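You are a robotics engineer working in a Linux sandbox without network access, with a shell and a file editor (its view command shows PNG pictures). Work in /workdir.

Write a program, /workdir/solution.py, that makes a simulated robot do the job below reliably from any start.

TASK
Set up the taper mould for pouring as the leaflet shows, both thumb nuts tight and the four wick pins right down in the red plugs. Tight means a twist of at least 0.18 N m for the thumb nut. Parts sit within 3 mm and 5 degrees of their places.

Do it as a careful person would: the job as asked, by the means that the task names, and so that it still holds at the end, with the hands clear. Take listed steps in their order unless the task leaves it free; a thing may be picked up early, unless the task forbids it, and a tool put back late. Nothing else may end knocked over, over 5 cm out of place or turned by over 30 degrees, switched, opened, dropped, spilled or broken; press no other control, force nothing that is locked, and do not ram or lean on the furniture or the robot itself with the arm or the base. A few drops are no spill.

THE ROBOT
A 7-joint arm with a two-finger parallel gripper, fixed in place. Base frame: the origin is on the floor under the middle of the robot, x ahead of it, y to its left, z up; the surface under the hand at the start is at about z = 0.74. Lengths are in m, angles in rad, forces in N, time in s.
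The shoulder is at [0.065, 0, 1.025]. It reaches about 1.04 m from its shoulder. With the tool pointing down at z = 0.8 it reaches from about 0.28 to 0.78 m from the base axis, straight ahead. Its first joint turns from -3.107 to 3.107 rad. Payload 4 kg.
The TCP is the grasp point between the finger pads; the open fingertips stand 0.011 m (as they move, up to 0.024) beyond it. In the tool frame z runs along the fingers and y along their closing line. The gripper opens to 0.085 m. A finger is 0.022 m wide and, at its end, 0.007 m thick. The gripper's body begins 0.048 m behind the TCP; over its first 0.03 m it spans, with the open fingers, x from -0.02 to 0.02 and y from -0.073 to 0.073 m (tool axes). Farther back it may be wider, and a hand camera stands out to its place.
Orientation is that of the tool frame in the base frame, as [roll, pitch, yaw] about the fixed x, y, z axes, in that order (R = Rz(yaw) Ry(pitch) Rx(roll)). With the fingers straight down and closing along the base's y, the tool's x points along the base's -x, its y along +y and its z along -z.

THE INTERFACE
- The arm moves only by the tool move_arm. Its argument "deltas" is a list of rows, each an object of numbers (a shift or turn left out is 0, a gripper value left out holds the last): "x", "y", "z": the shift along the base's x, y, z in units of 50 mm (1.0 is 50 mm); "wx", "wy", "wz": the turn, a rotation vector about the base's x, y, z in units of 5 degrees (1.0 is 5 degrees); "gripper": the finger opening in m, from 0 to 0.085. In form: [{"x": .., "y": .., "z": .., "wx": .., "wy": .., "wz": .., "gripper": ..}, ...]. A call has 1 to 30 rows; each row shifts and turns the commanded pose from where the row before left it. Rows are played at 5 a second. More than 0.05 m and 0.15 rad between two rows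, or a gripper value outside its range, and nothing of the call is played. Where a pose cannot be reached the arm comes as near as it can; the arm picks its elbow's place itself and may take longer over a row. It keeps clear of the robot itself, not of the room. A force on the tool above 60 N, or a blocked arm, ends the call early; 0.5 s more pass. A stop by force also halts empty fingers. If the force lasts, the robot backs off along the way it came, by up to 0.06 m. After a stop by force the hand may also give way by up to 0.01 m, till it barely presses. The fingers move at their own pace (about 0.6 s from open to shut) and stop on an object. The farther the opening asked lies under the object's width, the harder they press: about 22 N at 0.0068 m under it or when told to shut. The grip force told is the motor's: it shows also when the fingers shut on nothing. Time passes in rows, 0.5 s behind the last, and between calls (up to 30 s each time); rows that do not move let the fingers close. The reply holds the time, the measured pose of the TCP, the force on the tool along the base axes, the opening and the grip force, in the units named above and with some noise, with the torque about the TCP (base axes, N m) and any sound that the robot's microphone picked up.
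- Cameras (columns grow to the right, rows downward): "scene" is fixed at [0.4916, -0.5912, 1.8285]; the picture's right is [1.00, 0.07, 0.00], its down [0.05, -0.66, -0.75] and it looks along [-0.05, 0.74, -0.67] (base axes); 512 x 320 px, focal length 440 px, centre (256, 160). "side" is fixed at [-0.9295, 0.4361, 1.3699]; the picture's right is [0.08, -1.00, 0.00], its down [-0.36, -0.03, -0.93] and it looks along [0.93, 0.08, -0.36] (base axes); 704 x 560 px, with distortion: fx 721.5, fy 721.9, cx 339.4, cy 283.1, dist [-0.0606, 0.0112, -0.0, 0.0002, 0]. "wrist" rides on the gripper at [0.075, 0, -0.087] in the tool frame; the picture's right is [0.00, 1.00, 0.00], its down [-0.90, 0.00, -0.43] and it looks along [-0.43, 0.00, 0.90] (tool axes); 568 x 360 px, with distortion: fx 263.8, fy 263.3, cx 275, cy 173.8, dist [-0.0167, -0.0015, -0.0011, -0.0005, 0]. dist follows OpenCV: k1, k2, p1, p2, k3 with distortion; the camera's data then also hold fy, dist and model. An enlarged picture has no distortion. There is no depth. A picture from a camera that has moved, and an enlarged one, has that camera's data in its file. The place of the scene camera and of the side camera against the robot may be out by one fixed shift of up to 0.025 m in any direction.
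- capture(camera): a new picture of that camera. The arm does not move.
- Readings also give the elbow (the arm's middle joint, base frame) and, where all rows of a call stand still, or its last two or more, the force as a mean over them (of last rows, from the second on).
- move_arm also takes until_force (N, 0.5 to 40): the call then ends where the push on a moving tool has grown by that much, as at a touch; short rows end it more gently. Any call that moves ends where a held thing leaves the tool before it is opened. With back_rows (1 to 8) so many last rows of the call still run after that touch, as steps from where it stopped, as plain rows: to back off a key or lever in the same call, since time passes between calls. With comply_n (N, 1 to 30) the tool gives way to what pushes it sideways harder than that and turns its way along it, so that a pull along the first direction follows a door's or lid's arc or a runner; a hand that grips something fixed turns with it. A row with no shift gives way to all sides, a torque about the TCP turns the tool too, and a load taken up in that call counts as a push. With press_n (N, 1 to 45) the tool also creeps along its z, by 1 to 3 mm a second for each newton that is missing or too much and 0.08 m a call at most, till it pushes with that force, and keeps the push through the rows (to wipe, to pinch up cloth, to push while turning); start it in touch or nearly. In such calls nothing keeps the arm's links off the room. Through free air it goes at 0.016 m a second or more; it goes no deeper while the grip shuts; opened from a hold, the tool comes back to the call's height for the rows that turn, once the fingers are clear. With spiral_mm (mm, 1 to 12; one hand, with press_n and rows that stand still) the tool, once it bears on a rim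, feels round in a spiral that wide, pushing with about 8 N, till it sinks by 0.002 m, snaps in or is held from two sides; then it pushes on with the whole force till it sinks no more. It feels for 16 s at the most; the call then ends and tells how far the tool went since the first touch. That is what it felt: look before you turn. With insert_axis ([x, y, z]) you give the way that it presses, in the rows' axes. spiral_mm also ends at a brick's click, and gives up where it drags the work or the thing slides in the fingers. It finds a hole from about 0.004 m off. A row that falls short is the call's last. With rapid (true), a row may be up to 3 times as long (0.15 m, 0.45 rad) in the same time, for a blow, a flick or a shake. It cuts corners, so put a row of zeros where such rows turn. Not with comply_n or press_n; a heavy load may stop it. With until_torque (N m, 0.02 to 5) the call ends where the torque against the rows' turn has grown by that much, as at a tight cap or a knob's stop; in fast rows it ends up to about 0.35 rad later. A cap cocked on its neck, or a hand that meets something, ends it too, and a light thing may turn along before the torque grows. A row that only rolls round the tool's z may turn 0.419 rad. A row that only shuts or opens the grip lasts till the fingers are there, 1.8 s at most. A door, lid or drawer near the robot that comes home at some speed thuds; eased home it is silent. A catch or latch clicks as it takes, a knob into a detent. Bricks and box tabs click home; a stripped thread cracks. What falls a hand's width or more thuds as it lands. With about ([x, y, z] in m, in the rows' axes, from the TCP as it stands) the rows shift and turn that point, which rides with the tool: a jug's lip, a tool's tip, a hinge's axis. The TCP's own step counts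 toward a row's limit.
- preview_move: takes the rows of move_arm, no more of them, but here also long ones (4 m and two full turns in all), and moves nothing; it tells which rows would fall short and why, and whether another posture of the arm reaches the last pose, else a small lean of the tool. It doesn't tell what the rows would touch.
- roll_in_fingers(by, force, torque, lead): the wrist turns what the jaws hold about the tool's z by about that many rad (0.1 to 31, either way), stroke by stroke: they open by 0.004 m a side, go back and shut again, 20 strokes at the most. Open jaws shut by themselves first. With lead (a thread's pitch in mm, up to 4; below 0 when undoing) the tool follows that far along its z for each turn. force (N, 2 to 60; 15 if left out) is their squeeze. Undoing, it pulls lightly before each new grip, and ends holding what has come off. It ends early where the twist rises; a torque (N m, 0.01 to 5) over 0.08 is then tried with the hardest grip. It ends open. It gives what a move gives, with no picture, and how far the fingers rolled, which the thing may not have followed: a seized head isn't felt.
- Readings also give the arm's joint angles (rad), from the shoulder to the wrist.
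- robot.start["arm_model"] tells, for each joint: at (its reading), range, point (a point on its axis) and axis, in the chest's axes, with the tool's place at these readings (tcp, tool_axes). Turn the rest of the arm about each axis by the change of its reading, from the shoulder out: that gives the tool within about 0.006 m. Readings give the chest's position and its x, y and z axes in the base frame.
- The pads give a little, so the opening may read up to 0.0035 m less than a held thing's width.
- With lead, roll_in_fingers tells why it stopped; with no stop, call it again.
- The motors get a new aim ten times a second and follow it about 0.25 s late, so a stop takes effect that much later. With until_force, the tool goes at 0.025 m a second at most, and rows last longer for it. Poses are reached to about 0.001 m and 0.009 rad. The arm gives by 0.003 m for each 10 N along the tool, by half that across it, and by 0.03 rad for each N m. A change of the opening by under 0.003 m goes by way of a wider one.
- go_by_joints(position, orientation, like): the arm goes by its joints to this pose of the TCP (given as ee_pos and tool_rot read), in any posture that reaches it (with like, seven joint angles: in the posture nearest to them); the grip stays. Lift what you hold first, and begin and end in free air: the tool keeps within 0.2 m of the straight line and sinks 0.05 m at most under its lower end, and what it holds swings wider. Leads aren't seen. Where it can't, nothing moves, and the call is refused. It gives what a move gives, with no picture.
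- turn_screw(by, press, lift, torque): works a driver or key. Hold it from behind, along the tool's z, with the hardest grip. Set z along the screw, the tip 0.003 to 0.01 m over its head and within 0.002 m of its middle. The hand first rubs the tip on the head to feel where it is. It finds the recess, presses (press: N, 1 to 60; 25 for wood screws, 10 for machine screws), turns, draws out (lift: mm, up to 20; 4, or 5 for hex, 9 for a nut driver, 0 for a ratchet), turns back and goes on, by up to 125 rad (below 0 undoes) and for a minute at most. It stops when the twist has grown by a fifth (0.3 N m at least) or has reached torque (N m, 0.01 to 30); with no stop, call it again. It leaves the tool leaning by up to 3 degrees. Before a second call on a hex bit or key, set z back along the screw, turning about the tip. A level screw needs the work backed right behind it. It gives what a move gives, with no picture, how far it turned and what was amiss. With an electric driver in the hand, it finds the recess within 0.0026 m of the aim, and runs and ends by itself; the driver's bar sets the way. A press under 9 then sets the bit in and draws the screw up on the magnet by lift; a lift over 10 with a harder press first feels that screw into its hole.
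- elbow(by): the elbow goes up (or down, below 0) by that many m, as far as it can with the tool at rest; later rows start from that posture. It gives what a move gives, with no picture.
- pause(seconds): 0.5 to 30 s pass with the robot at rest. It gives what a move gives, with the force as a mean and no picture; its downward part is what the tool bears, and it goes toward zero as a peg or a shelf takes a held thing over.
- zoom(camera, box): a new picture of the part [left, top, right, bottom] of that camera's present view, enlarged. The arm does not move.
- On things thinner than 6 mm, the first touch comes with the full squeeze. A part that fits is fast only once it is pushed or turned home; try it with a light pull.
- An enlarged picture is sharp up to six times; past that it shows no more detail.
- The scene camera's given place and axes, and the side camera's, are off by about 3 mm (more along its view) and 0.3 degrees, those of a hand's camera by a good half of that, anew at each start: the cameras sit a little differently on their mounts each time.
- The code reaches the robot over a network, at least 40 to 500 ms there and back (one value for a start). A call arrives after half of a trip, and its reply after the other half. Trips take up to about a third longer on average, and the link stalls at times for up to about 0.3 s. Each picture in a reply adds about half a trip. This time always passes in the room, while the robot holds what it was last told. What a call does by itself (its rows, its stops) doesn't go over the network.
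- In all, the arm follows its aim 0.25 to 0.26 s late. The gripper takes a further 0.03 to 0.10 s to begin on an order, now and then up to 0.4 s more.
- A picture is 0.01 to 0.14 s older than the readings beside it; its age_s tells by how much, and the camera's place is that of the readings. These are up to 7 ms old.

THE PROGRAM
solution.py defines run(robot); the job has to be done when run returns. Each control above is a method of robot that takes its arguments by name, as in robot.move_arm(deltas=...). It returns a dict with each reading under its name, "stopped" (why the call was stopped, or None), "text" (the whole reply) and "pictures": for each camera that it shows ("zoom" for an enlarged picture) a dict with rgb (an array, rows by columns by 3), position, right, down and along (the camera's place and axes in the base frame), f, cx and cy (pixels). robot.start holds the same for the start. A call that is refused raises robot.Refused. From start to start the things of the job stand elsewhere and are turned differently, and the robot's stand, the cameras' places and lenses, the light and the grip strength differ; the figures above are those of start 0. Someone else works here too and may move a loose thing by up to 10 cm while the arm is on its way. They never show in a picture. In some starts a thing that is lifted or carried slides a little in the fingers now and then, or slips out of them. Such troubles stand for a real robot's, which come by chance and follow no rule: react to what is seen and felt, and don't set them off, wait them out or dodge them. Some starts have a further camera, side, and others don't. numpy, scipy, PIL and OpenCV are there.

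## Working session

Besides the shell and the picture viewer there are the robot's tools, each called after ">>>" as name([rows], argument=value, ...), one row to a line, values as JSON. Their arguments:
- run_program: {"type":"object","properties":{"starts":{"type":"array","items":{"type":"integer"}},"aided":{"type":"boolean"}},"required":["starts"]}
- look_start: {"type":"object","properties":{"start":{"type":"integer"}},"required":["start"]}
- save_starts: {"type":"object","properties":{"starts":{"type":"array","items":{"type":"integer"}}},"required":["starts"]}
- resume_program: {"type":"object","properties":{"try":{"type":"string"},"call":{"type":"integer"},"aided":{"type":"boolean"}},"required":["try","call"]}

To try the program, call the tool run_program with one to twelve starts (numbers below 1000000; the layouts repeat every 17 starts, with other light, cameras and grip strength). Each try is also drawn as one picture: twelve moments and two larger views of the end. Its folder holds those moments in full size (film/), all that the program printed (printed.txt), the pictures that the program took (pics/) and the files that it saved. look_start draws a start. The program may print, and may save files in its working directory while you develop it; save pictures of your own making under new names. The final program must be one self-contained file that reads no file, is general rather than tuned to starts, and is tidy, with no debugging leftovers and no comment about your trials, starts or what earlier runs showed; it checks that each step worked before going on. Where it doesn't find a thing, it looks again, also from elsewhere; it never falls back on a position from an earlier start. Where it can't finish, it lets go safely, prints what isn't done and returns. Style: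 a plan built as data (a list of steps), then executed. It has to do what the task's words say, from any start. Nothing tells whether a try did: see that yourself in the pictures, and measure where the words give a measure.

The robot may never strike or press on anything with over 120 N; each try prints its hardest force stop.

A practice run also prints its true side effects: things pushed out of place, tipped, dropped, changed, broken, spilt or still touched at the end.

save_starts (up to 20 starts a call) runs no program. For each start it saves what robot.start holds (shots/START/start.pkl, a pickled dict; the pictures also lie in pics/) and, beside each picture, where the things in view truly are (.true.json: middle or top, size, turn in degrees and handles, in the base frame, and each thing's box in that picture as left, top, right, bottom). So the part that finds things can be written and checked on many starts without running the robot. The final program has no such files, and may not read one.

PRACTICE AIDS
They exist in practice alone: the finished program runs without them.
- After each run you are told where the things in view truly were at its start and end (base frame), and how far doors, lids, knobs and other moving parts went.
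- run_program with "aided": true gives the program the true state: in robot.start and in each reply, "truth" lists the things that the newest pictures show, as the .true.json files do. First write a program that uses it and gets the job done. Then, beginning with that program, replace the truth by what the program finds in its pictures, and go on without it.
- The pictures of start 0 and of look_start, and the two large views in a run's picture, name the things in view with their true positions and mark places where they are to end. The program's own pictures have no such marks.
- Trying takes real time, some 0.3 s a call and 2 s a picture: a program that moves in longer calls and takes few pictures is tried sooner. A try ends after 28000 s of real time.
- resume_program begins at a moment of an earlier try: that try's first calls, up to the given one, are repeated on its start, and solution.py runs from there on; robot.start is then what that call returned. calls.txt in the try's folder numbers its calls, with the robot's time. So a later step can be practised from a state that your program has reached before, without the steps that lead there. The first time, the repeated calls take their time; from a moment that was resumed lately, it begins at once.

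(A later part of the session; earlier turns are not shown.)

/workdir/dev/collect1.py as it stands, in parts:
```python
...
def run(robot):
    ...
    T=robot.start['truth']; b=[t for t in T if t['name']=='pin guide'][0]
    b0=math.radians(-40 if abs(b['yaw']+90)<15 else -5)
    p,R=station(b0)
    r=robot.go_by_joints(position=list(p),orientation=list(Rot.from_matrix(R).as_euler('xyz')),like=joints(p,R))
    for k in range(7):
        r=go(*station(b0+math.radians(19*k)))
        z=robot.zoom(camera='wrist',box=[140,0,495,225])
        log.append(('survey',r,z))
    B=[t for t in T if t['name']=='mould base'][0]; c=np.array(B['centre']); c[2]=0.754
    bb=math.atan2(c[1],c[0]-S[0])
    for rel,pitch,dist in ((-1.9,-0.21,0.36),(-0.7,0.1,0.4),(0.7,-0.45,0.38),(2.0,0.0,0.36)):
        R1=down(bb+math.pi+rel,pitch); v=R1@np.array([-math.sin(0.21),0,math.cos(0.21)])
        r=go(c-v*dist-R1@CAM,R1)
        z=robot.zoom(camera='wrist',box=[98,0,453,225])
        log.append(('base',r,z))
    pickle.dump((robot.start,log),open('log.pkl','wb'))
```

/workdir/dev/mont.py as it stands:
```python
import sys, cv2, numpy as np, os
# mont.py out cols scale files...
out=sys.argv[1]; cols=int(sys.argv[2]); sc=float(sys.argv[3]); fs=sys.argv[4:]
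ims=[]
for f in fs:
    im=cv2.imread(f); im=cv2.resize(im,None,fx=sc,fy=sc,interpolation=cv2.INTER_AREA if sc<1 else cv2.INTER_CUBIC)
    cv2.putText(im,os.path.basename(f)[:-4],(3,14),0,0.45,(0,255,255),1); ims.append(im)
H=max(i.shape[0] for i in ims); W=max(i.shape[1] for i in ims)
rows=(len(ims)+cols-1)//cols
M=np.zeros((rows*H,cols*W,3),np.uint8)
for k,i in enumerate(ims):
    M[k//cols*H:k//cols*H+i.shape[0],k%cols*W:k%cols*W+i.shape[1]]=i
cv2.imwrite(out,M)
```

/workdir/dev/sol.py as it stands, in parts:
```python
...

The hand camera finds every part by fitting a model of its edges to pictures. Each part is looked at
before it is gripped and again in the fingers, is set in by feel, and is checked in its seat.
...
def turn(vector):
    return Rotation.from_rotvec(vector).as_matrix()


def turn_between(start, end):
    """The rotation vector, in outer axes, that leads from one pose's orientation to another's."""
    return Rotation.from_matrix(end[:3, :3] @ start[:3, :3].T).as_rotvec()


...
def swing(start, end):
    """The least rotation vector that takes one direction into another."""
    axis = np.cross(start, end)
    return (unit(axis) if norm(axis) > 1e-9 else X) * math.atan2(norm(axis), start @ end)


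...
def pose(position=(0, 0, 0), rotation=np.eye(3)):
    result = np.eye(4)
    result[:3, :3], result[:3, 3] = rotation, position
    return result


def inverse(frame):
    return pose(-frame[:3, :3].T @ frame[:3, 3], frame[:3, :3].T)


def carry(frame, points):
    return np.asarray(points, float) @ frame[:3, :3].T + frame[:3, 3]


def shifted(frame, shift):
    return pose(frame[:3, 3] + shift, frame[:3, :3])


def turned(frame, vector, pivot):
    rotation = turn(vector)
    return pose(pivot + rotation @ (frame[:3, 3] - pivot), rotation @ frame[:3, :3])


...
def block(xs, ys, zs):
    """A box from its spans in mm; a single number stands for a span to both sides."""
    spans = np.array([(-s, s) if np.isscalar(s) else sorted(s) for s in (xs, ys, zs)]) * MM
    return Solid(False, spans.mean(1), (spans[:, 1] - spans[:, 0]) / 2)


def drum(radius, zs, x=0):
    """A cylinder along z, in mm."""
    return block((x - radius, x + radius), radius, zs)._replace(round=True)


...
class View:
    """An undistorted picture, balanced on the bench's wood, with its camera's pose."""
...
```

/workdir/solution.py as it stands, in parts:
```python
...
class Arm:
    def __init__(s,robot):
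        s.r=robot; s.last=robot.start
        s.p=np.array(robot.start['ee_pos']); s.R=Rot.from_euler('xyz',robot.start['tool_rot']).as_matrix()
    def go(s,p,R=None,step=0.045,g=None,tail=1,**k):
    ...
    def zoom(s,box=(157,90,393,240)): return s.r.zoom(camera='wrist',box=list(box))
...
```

```bash
cd /workdir && grep -v '^     ' runs/011_start10/printed.txt | cut -c1-190 | head -60; grep -o 'first touch.*chest pos\|stopped in row [0-9]*: it.*' runs/011_start10/printed.txt | cut -c1-120; ls runs/011_start10/pics | grep png | tr '\n' ' '
```

```text
plug at [0.4246 0.1553 0.7722] F [-0.1, 0.3, 1.2] M [0.0, 0.0, -0.02] w 0.0453 0.1 t 12.5  
 grip [0.4248 0.1551 0.773 ] F [0.7, 0.2, 0.8] M [0.01, 0.03, -0.01] w 0.0289 36.0 t 14.0  
 up [0.4245 0.1565 0.9978] F [1.0, -0.8, 1.0] M [0.03, 0.0, -0.02] w 0.0289 36.1 t 16.2  
 touch foot 0.7528 [ 0.4266 -0.1579  0.7852] F [0.7, -0.3, 0.8] M [0.03, 0.0, -0.01] w 0.0289 35.7 t 23.9 stopped in row 5: the force on the tool changed by as much a 
 spiral foot 0.7527 [ 0.4263 -0.1594  0.7851] F [0.4, 0.3, 1.0] M [0.02, 0.0, 0.03] w 0.0289 35.2 t 31.8 stopped in row 5: it sank and bears again, or is held from t 
    -0.253, 0.623, 0.243, 2.012, -0.305, 0.541, -0.824] | elbow: [0.2987, -0.066, 1.3648] | joints allow a turn about the tool's z of: [2.967, -5.236] | the tool went since the first touch: 
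plug at [0.4367 0.0321 0.7721] F [0.7, -0.1, 0.0] M [0.01, 0.01, -0.03] w 0.0458 0.0 t 42.0  
 grip [0.437  0.0322 0.7725] F [0.2, 0.1, -0.6] M [-0.05, 0.02, -0.01] w 0.0287 35.5 t 43.7  
 up [0.4362 0.0319 1.0002] F [-0.4, -1.2, -1.0] M [0.01, 0.01, -0.04] w 0.0287 36.1 t 46.0  
 touch foot 0.7526 [ 0.4721 -0.1571  0.785 ] F [0.3, 0.4, 0.1] M [0.0, -0.03, -0.03] w 0.0287 35.5 t 53.2 stopped in row 5: the force on the tool changed by as much a 
 spiral foot 0.7526 [ 0.4732 -0.156   0.785 ] F [-0.3, -0.7, 1.1] M [0.02, 0.04, 0.02] w 0.0287 35.0 t 62.6 stopped in row 5: it sank and bears again, or is held from t 
plug at [0.4957 0.283  0.7722] F [0.2, -0.8, -1.0] M [-0.06, 0.02, -0.02] w 0.0455 0.1 t 74.0  
 grip [0.4956 0.283  0.7726] F [1.3, -0.1, 0.7] M [-0.01, -0.02, 0.0] w 0.0287 36.0 t 75.5  
 up [0.4948 0.2836 0.9991] F [-0.5, -0.5, 0.0] M [0.02, -0.01, 0.02] w 0.0287 36.0 t 77.8  
 touch foot 0.7575 [ 0.3823 -0.162   0.7899] F [0.3, -0.1, 0.5] M [0.0, -0.01, 0.01] w 0.0287 35.4 t 85.8 stopped in row 3: the force on the tool changed by as much a 
 spiral foot 0.7521 [ 0.3805 -0.1596  0.7845] F [0.2, 0.1, 0.6] M [0.0, 0.04, 0.01] w 0.0287 36.0 t 97.3 stopped in row 5: it sank and bears again, or is held from t 
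    -0.164, 0.592, 0.408, 2.15, -0.482, 0.492, -1.297] | elbow: [0.2915, -0.0449, 1.3719] | joints allow a turn about the tool's z of: [2.443, -5.934] | the tool went since the first touch: 
plug at [0.4737 0.3483 0.7742] F [-0.2, -0.3, -0.7] M [0.02, -0.01, -0.02] w 0.0454 0.1 t 109.0  
 grip [0.4739 0.3483 0.7748] F [0.3, -0.1, -0.1] M [0.0, 0.05, 0.01] w 0.0288 36.1 t 111.0  
 up [0.4737 0.3499 1.002 ] F [1.2, -0.4, 0.4] M [-0.01, 0.04, 0.0] w 0.0288 36.0 t 113.2  
 touch foot 0.7583 [ 0.5188 -0.1549  0.7907] F [1.7, -0.1, -0.1] M [-0.03, -0.02, -0.02] w 0.0288 35.8 t 121.7 stopped in row 4: the force on the tool changed by as much a 
 spiral foot 0.7547 [ 0.5201 -0.1562  0.7871] F [0.0, 0.9, 0.2] M [0.01, -0.02, 0.03] w 0.0288 35.8 t 132.1 stopped in row 5: it sank and bears again, or is held from t 
    -0.229, 0.744, 0.168, 1.691, -0.182, 0.735, -0.222] | elbow: [0.3383, -0.0731, 1.3326] | joints allow a turn about the tool's z of: [3.491, -4.363] | the tool went since the first touch:
tube at [0.5308 0.032  0.8298] F [0.1, 0.2, 0.6] M [0.0, 0.02, 0.0] w 0.0457 0.0 t 142.7  
 grip [0.5309 0.0318 0.8306] F [-1.2, -0.5, 0.0] M [-0.04, -0.02, 0.04] w 0.0252 35.7 t 144.2  
 up [0.5318 0.031  1.04  ] F [0.8, 0.2, -1.0] M [0.03, 0.02, 0.0] w 0.0252 35.6 t 146.3  
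 touch foot 0.7763 [ 0.3817 -0.1622  0.8659] F [0.1, 0.6, -0.9] M [0.0, -0.01, -0.02] w 0.0252 35.6 t 153.2 stopped in row 4: the force on the tool changed by as much a 
 spiral foot 0.7659 [ 0.3791 -0.1621  0.8555] F [0.4, -0.4, 6.1] M [-0.05, -0.01, 0.0] w 0.0252 35.6 t 171.5  
tube at [ 0.35   -0.0172  0.8275] F [-0.3, 0.1, -0.8] M [0.03, 0.02, -0.02] w 0.0455 0.0 t 182.1  
 grip [ 0.3499 -0.0173  0.8275] F [-1.1, 0.2, 0.5] M [0.0, 0.03, 0.0] w 0.0261 35.7 t 183.8  
 up [ 0.3492 -0.0167  1.0367] F [0.4, -0.1, 0.0] M [0.01, -0.04, 0.04] w 0.0261 35.8 t 185.8  
 touch foot 0.7637 [ 0.4266 -0.1569  0.8533] F [-0.2, -0.1, -0.1] M [-0.02, 0.01, 0.01] w 0.0261 36.1 t 193.2 stopped in row 8: the force on the tool changed by as much a 
 spiral foot 0.7626 [ 0.4266 -0.1558  0.8522] F [0.5, -5.2, 7.5] M [-0.43, 0.05, 0.04] w 0.0252 35.8 t 210.7  
tube at [0.6216 0.009  0.8247] F [-0.2, -0.1, 0.0] M [0.04, 0.01, -0.04] w 0.0452 0.1 t 221.6  
 grip [0.6216 0.0089 0.8247] F [0.7, -0.6, -0.4] M [0.03, -0.01, -0.01] w 0.0252 35.7 t 223.2  
 up [0.6235 0.0068 1.0379] F [0.5, -0.7, 0.0] M [0.02, -0.02, -0.01] w 0.0252 35.8 t 225.3  
 touch foot 0.7704 [ 0.4718 -0.1532  0.86  ] F [-0.5, -0.3, 0.5] M [0.0, -0.03, -0.03] w 0.0252 35.6 t 232.4 stopped in row 6: the force on the tool changed by as much a 
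 spiral foot 0.7697 [ 0.4727 -0.1517  0.8593] F [-1.6, -1.6, 7.7] M [-0.22, 0.09, -0.03] w 0.0252 36.1 t 249.8  
    e: [0.04, -0.46, 7.35] | moment: [-0.22, 0.09, -0.03] | gripper_width: 0.0252 | grip_force: 36.1 | joint angles: [-0.316, 0.539, 0.042, 1.794, -0.009, 0.822, 0.482] | elbow: [0.2639, -0.
tube at [0.685  0.1943 0.8221] F [0.1, 0.2, 1.1] M [-0.02, 0.0, 0.01] w 0.0452 0.0 t 262.3  
 grip [0.6851 0.1941 0.8224] F [0.1, 0.2, 1.0] M [-0.01, -0.01, -0.04] w 0.0 29.2 t 264.0  
 up [0.6882 0.1933 1.0332] F [-0.5, 0.0, 0.0] M [0.01, 0.0, -0.01] w 0.0 28.5 t 266.3  
 touch foot 0.7529 [ 0.4963 -0.1864  0.8425] F [0.1, -0.3, 1.1] M [0.02, 0.03, -0.01] w 0.0 28.8 t 275.2  
 spiral foot 0.6923 [ 0.4947 -0.1897  0.7819] F [3.5, -1.8, 6.2] M [-0.03, -0.14, -0.05] w 0.0 28.8 t 296.3  
head at [0.6233 0.2433 0.7618] F [-0.3, 0.2, -0.1] M [0.01, 0.03, -0.04] w 0.0704 0.0 t 308.7  
 grip [0.6237 0.2438 0.7638] F [-2.1, -1.5, 2.9] M [-0.05, -0.13, -0.04] w 0.0477 35.4 t 310.6  
 up [0.6244 0.2412 0.995 ] F [-0.1, -0.1, -3.5] M [0.01, 0.03, 0.0] w 0.0477 34.9 t 312.9  
 touch foot 0.8903 [ 0.4468 -0.1566  0.9182] F [0.3, 0.2, -3.1] M [0.01, 0.07, 0.03] w 0.0477 35.5 t 320.6 stopped in row 4: the force on the tool changed by as much a 
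 spiral foot 0.8899 [ 0.447  -0.1543  0.9178] F [-3.4, 0.4, 6.2] M [-0.02, 0.03, -0.24] w 0.0477 35.4 t 338.1  
    : [-0.24, -0.1, 4.78] | moment: [-0.02, 0.03, -0.24] | gripper_width: 0.0477 | grip_force: 35.4 | joint angles: [-0.572, 0.426, -0.271, 1.78, 0.143, 0.969, 0.393] | elbow: [0.2032, -0.09
guide at [ 0.6295 -0.3679  0.7823] F [0.6, 0.2, 0.5] M [-0.04, -0.04, 0.02] w 0.0397 0.0 t 351.0 stopped in row 1: the force on the tool changed by as much a 
 grip [ 0.6302 -0.3673  0.7839] F [0.9, 0.7, 3.5] M [-0.05, -0.01, -0.03] w 0.0 28.3 t 352.6  
 up [ 0.6286 -0.3678  0.9982] F [-0.5, 0.3, 0.4] M [-0.02, 0.0, 0.03] w 0.0 29.3 t 355.2  
 touch foot 0.8488 [ 0.4311 -0.1348  0.8747] F [0.0, -0.9, 0.3] M [-0.01, 0.01, 0.05] w 0.0 28.5 t 365.9  
 spiral foot 0.8475 [ 0.4322 -0.1325  0.8734] F [1.0, -0.2, 7.0] M [-0.06, 0.02, 0.02] w 0.0 29.2 t 383.4  
    force: [0.05, 0.76, 7.91] | moment: [-0.06, 0.02, 0.02] | gripper_width: 0.0 | grip_force: 29.2 | joint angles: [-0.353, 0.435, -0.014, 1.927, 0.01, 0.789, 0.616] | elbow: [0.2236, -0.06
nut at [ 0.4264 -0.2913  0.764 ] F [0.8, 0.5, -0.5] M [0.0, 0.01, 0.02] w 0.0451 0.0 t 394.6  
 grip [ 0.4265 -0.2914  0.7643] F [0.2, 0.5, 0.2] M [0.0, 0.02, 0.03] w 0.0238 35.5 t 396.3  
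 up [ 0.4265 -0.2925  0.9953] F [0.4, -0.2, 0.4] M [0.03, 0.06, 0.02] w 0.0238 35.5 t 398.6  
 touch foot 0.8906 [ 0.3333 -0.1623  0.9182] F [0.2, 0.0, 0.0] M [0.02, -0.01, -0.02] w 0.0238 35.5 t 404.3 stopped in row 3: the force on the tool changed by as much a 
stopped in row 5: it sank and bears again, or is held from t 
first touch: [-0.0006, -0.0017, 0.0002] | chest pos
stopped in row 5: it sank and bears again, or is held from two sides; the commanded pose is now the measured one
stopped in row 5: it sank and bears again, or is held from t 
first touch: [0.0006, 0.0012, 0.0003] | chest pos
stopped in row 5: it sank and bears again, or is held from two sides; the commanded pose is now the measured one
stopped in row 5: it sank and bears again, or is held from t 
first touch: [-0.0013, 0.0013, -0.0044] | chest pos
stopped in row 5: it sank and bears again, or is held from two sides; the commanded pose is now the measured one
stopped in row 5: it sank and bears again, or is held from t 
first touch: [0.0011, -0.0011, 0.0003] | chest pos
stopped in row 5: it sank and bears again, or is held from two sides; the commanded pose is now the measured one
first touch: [-0.0023, 0.0001, -0.0007] | chest pos
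first touch: [0.0, 0.0016, -0.0011] | chest pos
first touch: [0.001, 0.0013, -0.0005] | chest pos
first touch: [-0.0008, -0.0035, -0.0001] | chest pos
first touch: [0.0003, 0.0021, -0.0005] | chest pos
first touch: [0.0001, 0.0026, -0.0001] | chest pos
stopped in row 5: it sank and bears again, or is held from t 
first touch: [0.0008, 0.0028, -0.0065] | chest pos
stopped in row 5: it sank and bears again, or is held from two sides; the commanded pose is now the measured one
000_scene.png 000_side.png 000_wrist.png 011_zoom.png 015_zoom.png 019_zoom.png 029_zoom.png 033_zoom.png 037_zoom.png 047_zoom.png 051_zoom.png 055_zoom.png 065_zoom.png 069_zoom.png 073_zoom.png 082_zoom.png 086_zoom.png 090_zoom.png 099_zoom.png 102_zoom.png 107_zoom.png 116_zoom.png 119_zoom.png 123_zoom.png 132_zoom.png 135_zoom.png 139_zoom.png 148_zoom.png 151_zoom.png 155_zoom.png 163_zoom.png 167_zoom.png 171_zoom.png 179_zoom.png 182_zoom.png 186_zoom.png 189_zoom.png 192_zoom.png 195_zoom.png 198_scene.png 
```

View /workdir/runs/011_start10/film.png

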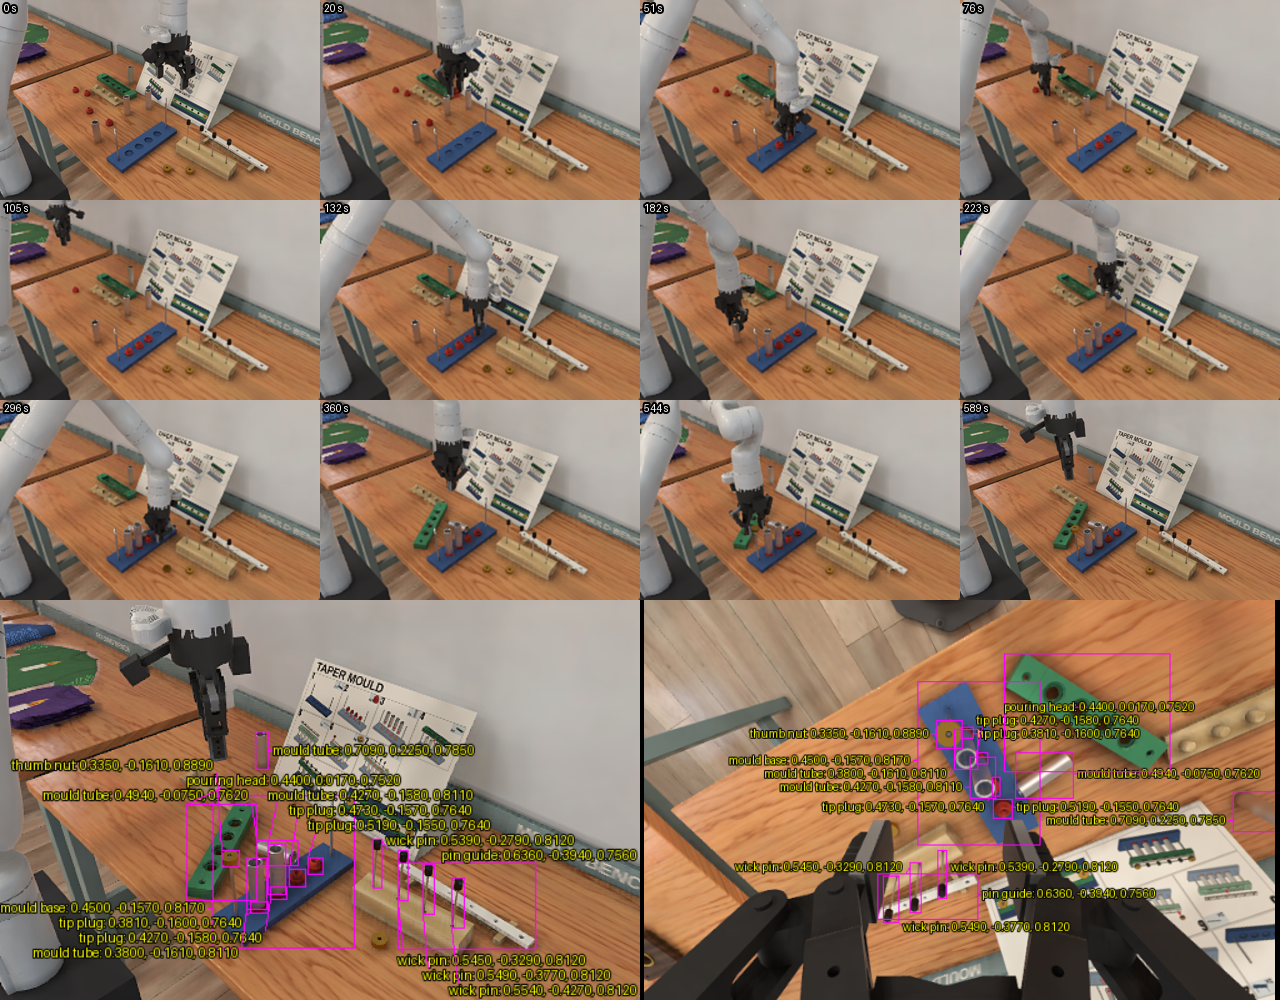

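```bash
cd /workdir && python3 dev/mont.py /tmp/m1.png 3 0.9 $(for n in 011 015 051 082 086 099 102 132 135 179 182 195; do echo runs/011_start10/pics/${n}_zoom.png; done) && ls -la /tmp/m1.png; ls runs/011_start10/film
```

```text
-rw-r--r-- 1 agent agent 2279759 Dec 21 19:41 /tmp/m1.png
00_0s.png
01_20s.png
02_51s.png
03_76s.png
04_105s.png
05_132s.png
06_182s.png
07_223s.png
08_296s.png
09_360s.png
10_544s.png
11_589s.png
```

View /tmp/m1.png

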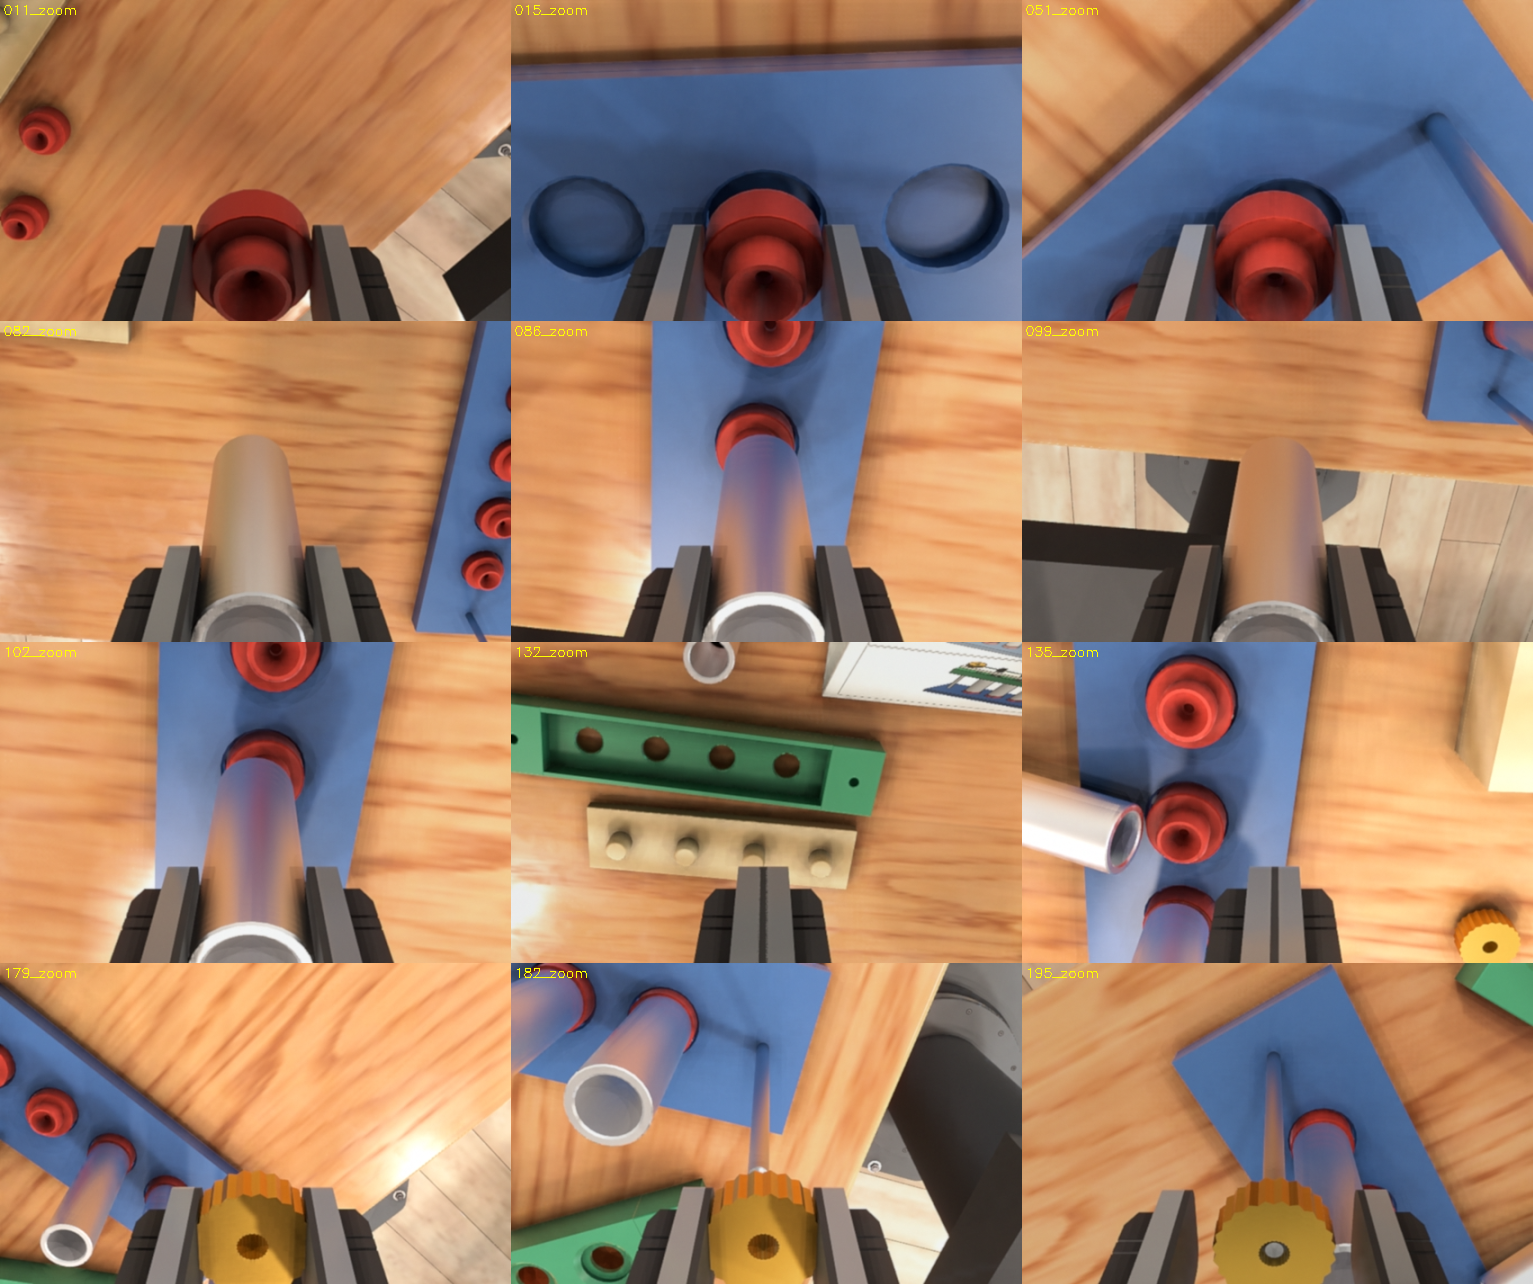

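```bash
cd /workdir && cat > src/e_arm.py <<'EOF'
# ---------------------------------------------------------------------------------------------------
# The arm and its hand
# ---------------------------------------------------------------------------------------------------

SHOULDER = np.array([0.06, 0, 1.025])
UPPER_ARM, FOREARM, WRIST = 0.4208, 0.3143, 0.3095
LENS = pose((0.075, 0, -0.087), turn(-25.4 * DEG * Y) @ turn(90 * DEG * Z))
FULL_OPENING = 0.085


def fingertip(opening):
    """How far the fingertips stand beyond the TCP."""
    return math.sqrt(0.05715 ** 2 - (opening / 2 - 0.0051) ** 2) - 0.0325


def hand(opening):
    """The solids of the gripper and its camera, in the tool frame."""
    gap, tip = opening / 2 / MM, fingertip(opening) / MM
    solids = [block(20, 43, (-100, -48)), drum(38, (-170, -98)), drum(47, (-350, -170)),
              block((-54, -30), 18, (-121, -81)), block((30, 98), 22, (-128, -81)),
              block((30, 78), 43, (-162, -137)), block(18, max(68, gap + 31), (-100, -60))]
    for side in (-1, 1):
        solids += [block(11, (side * gap, side * (gap + 7)), (tip - 6, tip)),
                   block(11, (side * gap, side * (gap + 14)), (tip - 43, tip - 6)),
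                   block(18, (side * gap, side * (gap + 31)), (tip - 62, tip - 41))]
    return solids


def pointing(heading, pitch=0.0):
    """The orientation with the fingers down, tipped by `pitch` toward the camera's heading."""
    return turn(heading * Z) @ turn(-pitch * Y) @ np.diag([-1.0, 1, -1])


def bearing(point):
    return math.atan2(point[1] - SHOULDER[1], point[0] - SHOULDER[0])


def joints(tool):
    """The joint angles for a pose with the elbow up; None if it is out of easy reach."""
    wrist = tool[:3, 3] - WRIST * tool[:3, 2]
    reach = wrist - SHOULDER
    span = norm(reach)
    if not 0.27 < span < UPPER_ARM + FOREARM - 0.012:
        return None
    elbow = math.acos((span ** 2 - UPPER_ARM ** 2 - FOREARM ** 2) / (2 * UPPER_ARM * FOREARM))
    shoulder = math.acos(reach[2] / span) - math.asin(FOREARM * math.sin(elbow) / span)
    last = (turn(bearing(wrist) * Z) @ turn((shoulder + elbow) * Y)).T @ tool[:3, :3] @ turn(math.pi * Z)
    bend = math.acos(np.clip(last[2, 2], -1, 1))
    angles = [bearing(wrist), shoulder, 0.0, elbow, -math.atan2(last[1, 2], last[0, 2]), bend,
              -math.atan2(last[2, 1], -last[2, 0])]
    return angles if 0.15 < bend < 1.95 and abs(angles[4]) < 1.5 and abs(angles[6]) < 2.8 else None


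def polar(tool):
    """A pose as bearing, radius, height, spin and tilt. Even steps in these never unwind the wrist."""
    angle = bearing(tool[:3, 3])
    rotation = turn(-angle * Z) @ tool[:3, :3]
    tilt = swing(-Z, rotation[:, 2])
    level = turn(-tilt) @ rotation
    return np.array([angle, norm((tool[:3, 3] - SHOULDER)[:2]), tool[2, 3],
                     math.atan2(level[1, 0], level[0, 0]), tilt[0], tilt[1]])


def from_polar(angle, radius, height, spin, tilt_x, tilt_y):
    around = turn(angle * Z)
    return pose(SHOULDER * (X + Y) + radius * around[:, 0] + height * Z,
                around @ turn([tilt_x, tilt_y, 0]) @ pointing(spin + math.pi))


def sweep(start, end, step=0.04):
    """Poses on an arc round the shoulder."""
    a, b = polar(start), polar(end)
    change = b - a
    length = norm([change[0] * max(a[1], b[1]), change[1], change[2]])
    count = math.ceil(max(length / step, (abs(change[0]) + norm(change[3:])) / 0.13, 1))
    return [from_polar(*(a + change * (k + 1) / count)) for k in range(count)]


def line(start, end, step=0.04):
    """Poses on a straight line."""
    shift, vector = end[:3, 3] - start[:3, 3], turn_between(start, end)
    count = math.ceil(max(norm(shift) / step, norm(vector) / 0.13, 1))
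    shares = np.arange(1, count + 1) / count
    return [shifted(turned(start, vector * share, start[:3, 3]), shift * share) for share in shares]


class Arm:
    """Moves the robot, always from its measured pose, and takes pictures with the hand camera."""

    def __init__(self, robot):
        self.robot = robot
        self.mount = np.eye(4)
        self.note(robot.start)
        start = robot.start["pictures"]["wrist"]
        self.focal, self.centre = start["f"], np.array([start["cx"], start["cy"]])
        self.size = np.array(start["rgb"].shape[1::-1])

    def note(self, reply):
        """Keeps a reply's readings; returns whether the call ran to its end."""
        self.reply = reply
        self.tool = pose(reply["ee_pos"], Rotation.from_euler("xyz", reply["tool_rot"]).as_matrix())
        self.width = reply["gripper_width"]
        return not reply["stopped"]

    def follow(self, poses, opening=None, **options):
        rows = []
        for start, end in zip([self.tool] + poses, poses):
            values = [*(end[:3, 3] - start[:3, 3]) / 0.05, *turn_between(start, end) / (5 * DEG)]
            rows.append(dict(zip(("x", "y", "z", "wx", "wy", "wz"), map(float, values))))
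        if opening is not None:
            rows[0]["gripper"] = opening
        return all(self.note(self.robot.move_arm(deltas=rows[k:k + 29] + [{}], **options))
                   for k in range(0, len(rows), 29))

    def go(self, tool, step=0.04, **options):
        return self.follow(line(self.tool, tool, step), **options)

    def shift(self, vector, step=0.04, **options):
        return self.go(shifted(self.tool, vector), step, **options)

    def grip(self, opening):
        self.note(self.robot.move_arm(deltas=[{"gripper": float(opening)}, {}]))

    def repose(self, tool):
        """Goes to a pose in free air by the joints, ending with the elbow up."""
        orientation = Rotation.from_matrix(tool[:3, :3]).as_euler("xyz")
        self.note(self.robot.go_by_joints(position=tool[:3, 3].tolist(), orientation=orientation.tolist(),
                                          like=joints(tool)))

    def picture(self, box):
        view = View(self.robot.zoom(camera="wrist", box=[float(edge) for edge in box])["pictures"]["zoom"])
        view.camera = view.camera @ self.mount
        view.screens = [(self.tool, hand(self.width + 2 * MM))]
        return view

    def picture_of(self, points, margin=0.15):
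        """A picture enlarged on some points, as far as the camera sees them."""
        local = carry(inverse(self.tool @ LENS), points)
        pixels = np.clip(self.centre + self.focal * local[:, :2] / np.maximum(local[:, 2:], 0.01), 0, self.size)
        low, high = pixels.min(0), pixels.max(0)
        half = self.size / 2 * np.clip((1 + 2 * margin) * ((high - low) / self.size).max(), 1 / 6, 0.998)
        middle = np.clip((low + high) / 2, half + 0.01, self.size - half - 0.01)
        return self.picture([*(middle - half), *(middle + half)])


EOF
cat > dev/collect2.py <<'EOF'
import pickle
def run(robot):
    arm=Arm(robot); log=[]
    def snap(tag,box):
        z=robot.zoom(camera='wrist',box=box); log.append((tag,arm.tool,arm.width,z['pictures']['zoom']))
    def station(b):
        R=pointing(b+math.pi/2,-0.21); c=np.array([0.06+0.5*math.cos(b),0.5*math.sin(b),1.24])
        return pose(c-R@LENS[:3,3],R)
    arm.shift((1.14-arm.tool[2,3])*Z)
    bs=np.radians(np.arange(-57,115,19))
    if bearing(arm.tool[:3,3])>0.5: bs=bs[::-1]
    arm.repose(station(bs[0]))
    for b in bs:
        arm.follow(sweep(arm.tool,station(b)),opening=0.085); snap('survey',[45,0,385,215])
    B=[t for t in robot.start['truth'] if t['name']=='mould base'][0]; c=np.array(B['centre']); c[2]=0.758
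    bb=bearing(c); yaw=math.radians(B['yaw'])
    def look(heading,pitch,dist):
        R=pointing(heading,pitch); v=R@np.array([-math.sin(0.21),0,math.cos(0.21)])
        return pose(c-v*dist-R@LENS[:3,3],R)
    for rel,pitch,dist in ((-2.1,0.3,0.36),(-0.8,-0.7,0.36),(0.8,0.3,0.36),(2.1,-0.7,0.36)):
        t=look(bb+math.pi+rel,pitch,dist); print(joints(t),t[2,3])
        if joints(t) is None: continue
        arm.follow(sweep(arm.tool,t)); snap('base',[105,0,445,215])
    for h in (yaw+math.pi/2,yaw-math.pi/2):
        R=pointing(h); t=pose(c+0.07*Z-0.04*R[:,0],R); print(joints(t))
        if joints(t) is None: continue
        arm.follow(sweep(arm.tool,shifted(t,0.14*Z))); snap('mid',[105,0,445,215])
        arm.go(t,until_force=10); snap('near',[30,0,520,310]); arm.shift(0.14*Z)
    pickle.dump((robot.start['truth'],log),open('log.pkl','wb'))
EOF
cat src/*.py dev/collect2.py > solution.py && python3 - <<'EOF'
import sys; sys.path.insert(0,'/workdir'); sys.path.insert(0,'/workdir/dev')
import solution as S, numpy as np, collect1 as C
print(S.LENS.round(3), S.fingertip(0.0854),S.fingertip(0.029),S.fingertip(0.0),S.fingertip(0.048))
rng=np.random.default_rng(0)
for k in range(3):
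    t=S.pose([0.5,0.2,0.9],S.pointing(rng.uniform(-3,3),rng.uniform(-.5,.5)))
    print(np.round(S.joints(t),3) if S.joints(t) else None,np.round(C.joints(t[:3,3],t[:3,:3]),3), np.abs(S.from_polar(*S.polar(t))-t).max(), S.polar(t).round(2))
EOF
```

```text
[[ 0.    -0.903 -0.429  0.075]
 [ 1.     0.     0.     0.   ]
 [ 0.    -0.429  0.903 -0.087]
 [ 0.     0.     0.     1.   ]] 0.010539081077550902 0.02387164624170559 0.02442198608622155 0.021434335075163388
None [ 0.476  0.699  0.     1.354  0.08   1.306 -2.825] 1.1102230246251565e-16 [ 0.43  0.48  0.9  -2.75 -0.09  0.21]
[ 0.443  0.35   0.     2.121  0.138  0.189 -0.185] [ 0.443  0.35   0.     2.121  0.138  0.189 -0.185] 4.440892098500626e-16 [ 0.43  0.48  0.9  -0.04 -0.02 -0.48]
[ 0.169  0.592  0.     1.631 -0.481  1.034 -1.158] [ 0.169  0.592  0.     1.631 -0.481  1.034 -1.158] 2.220446049250313e-16 [ 0.43  0.48  0.9  -1.69  0.41 -0.05]
```

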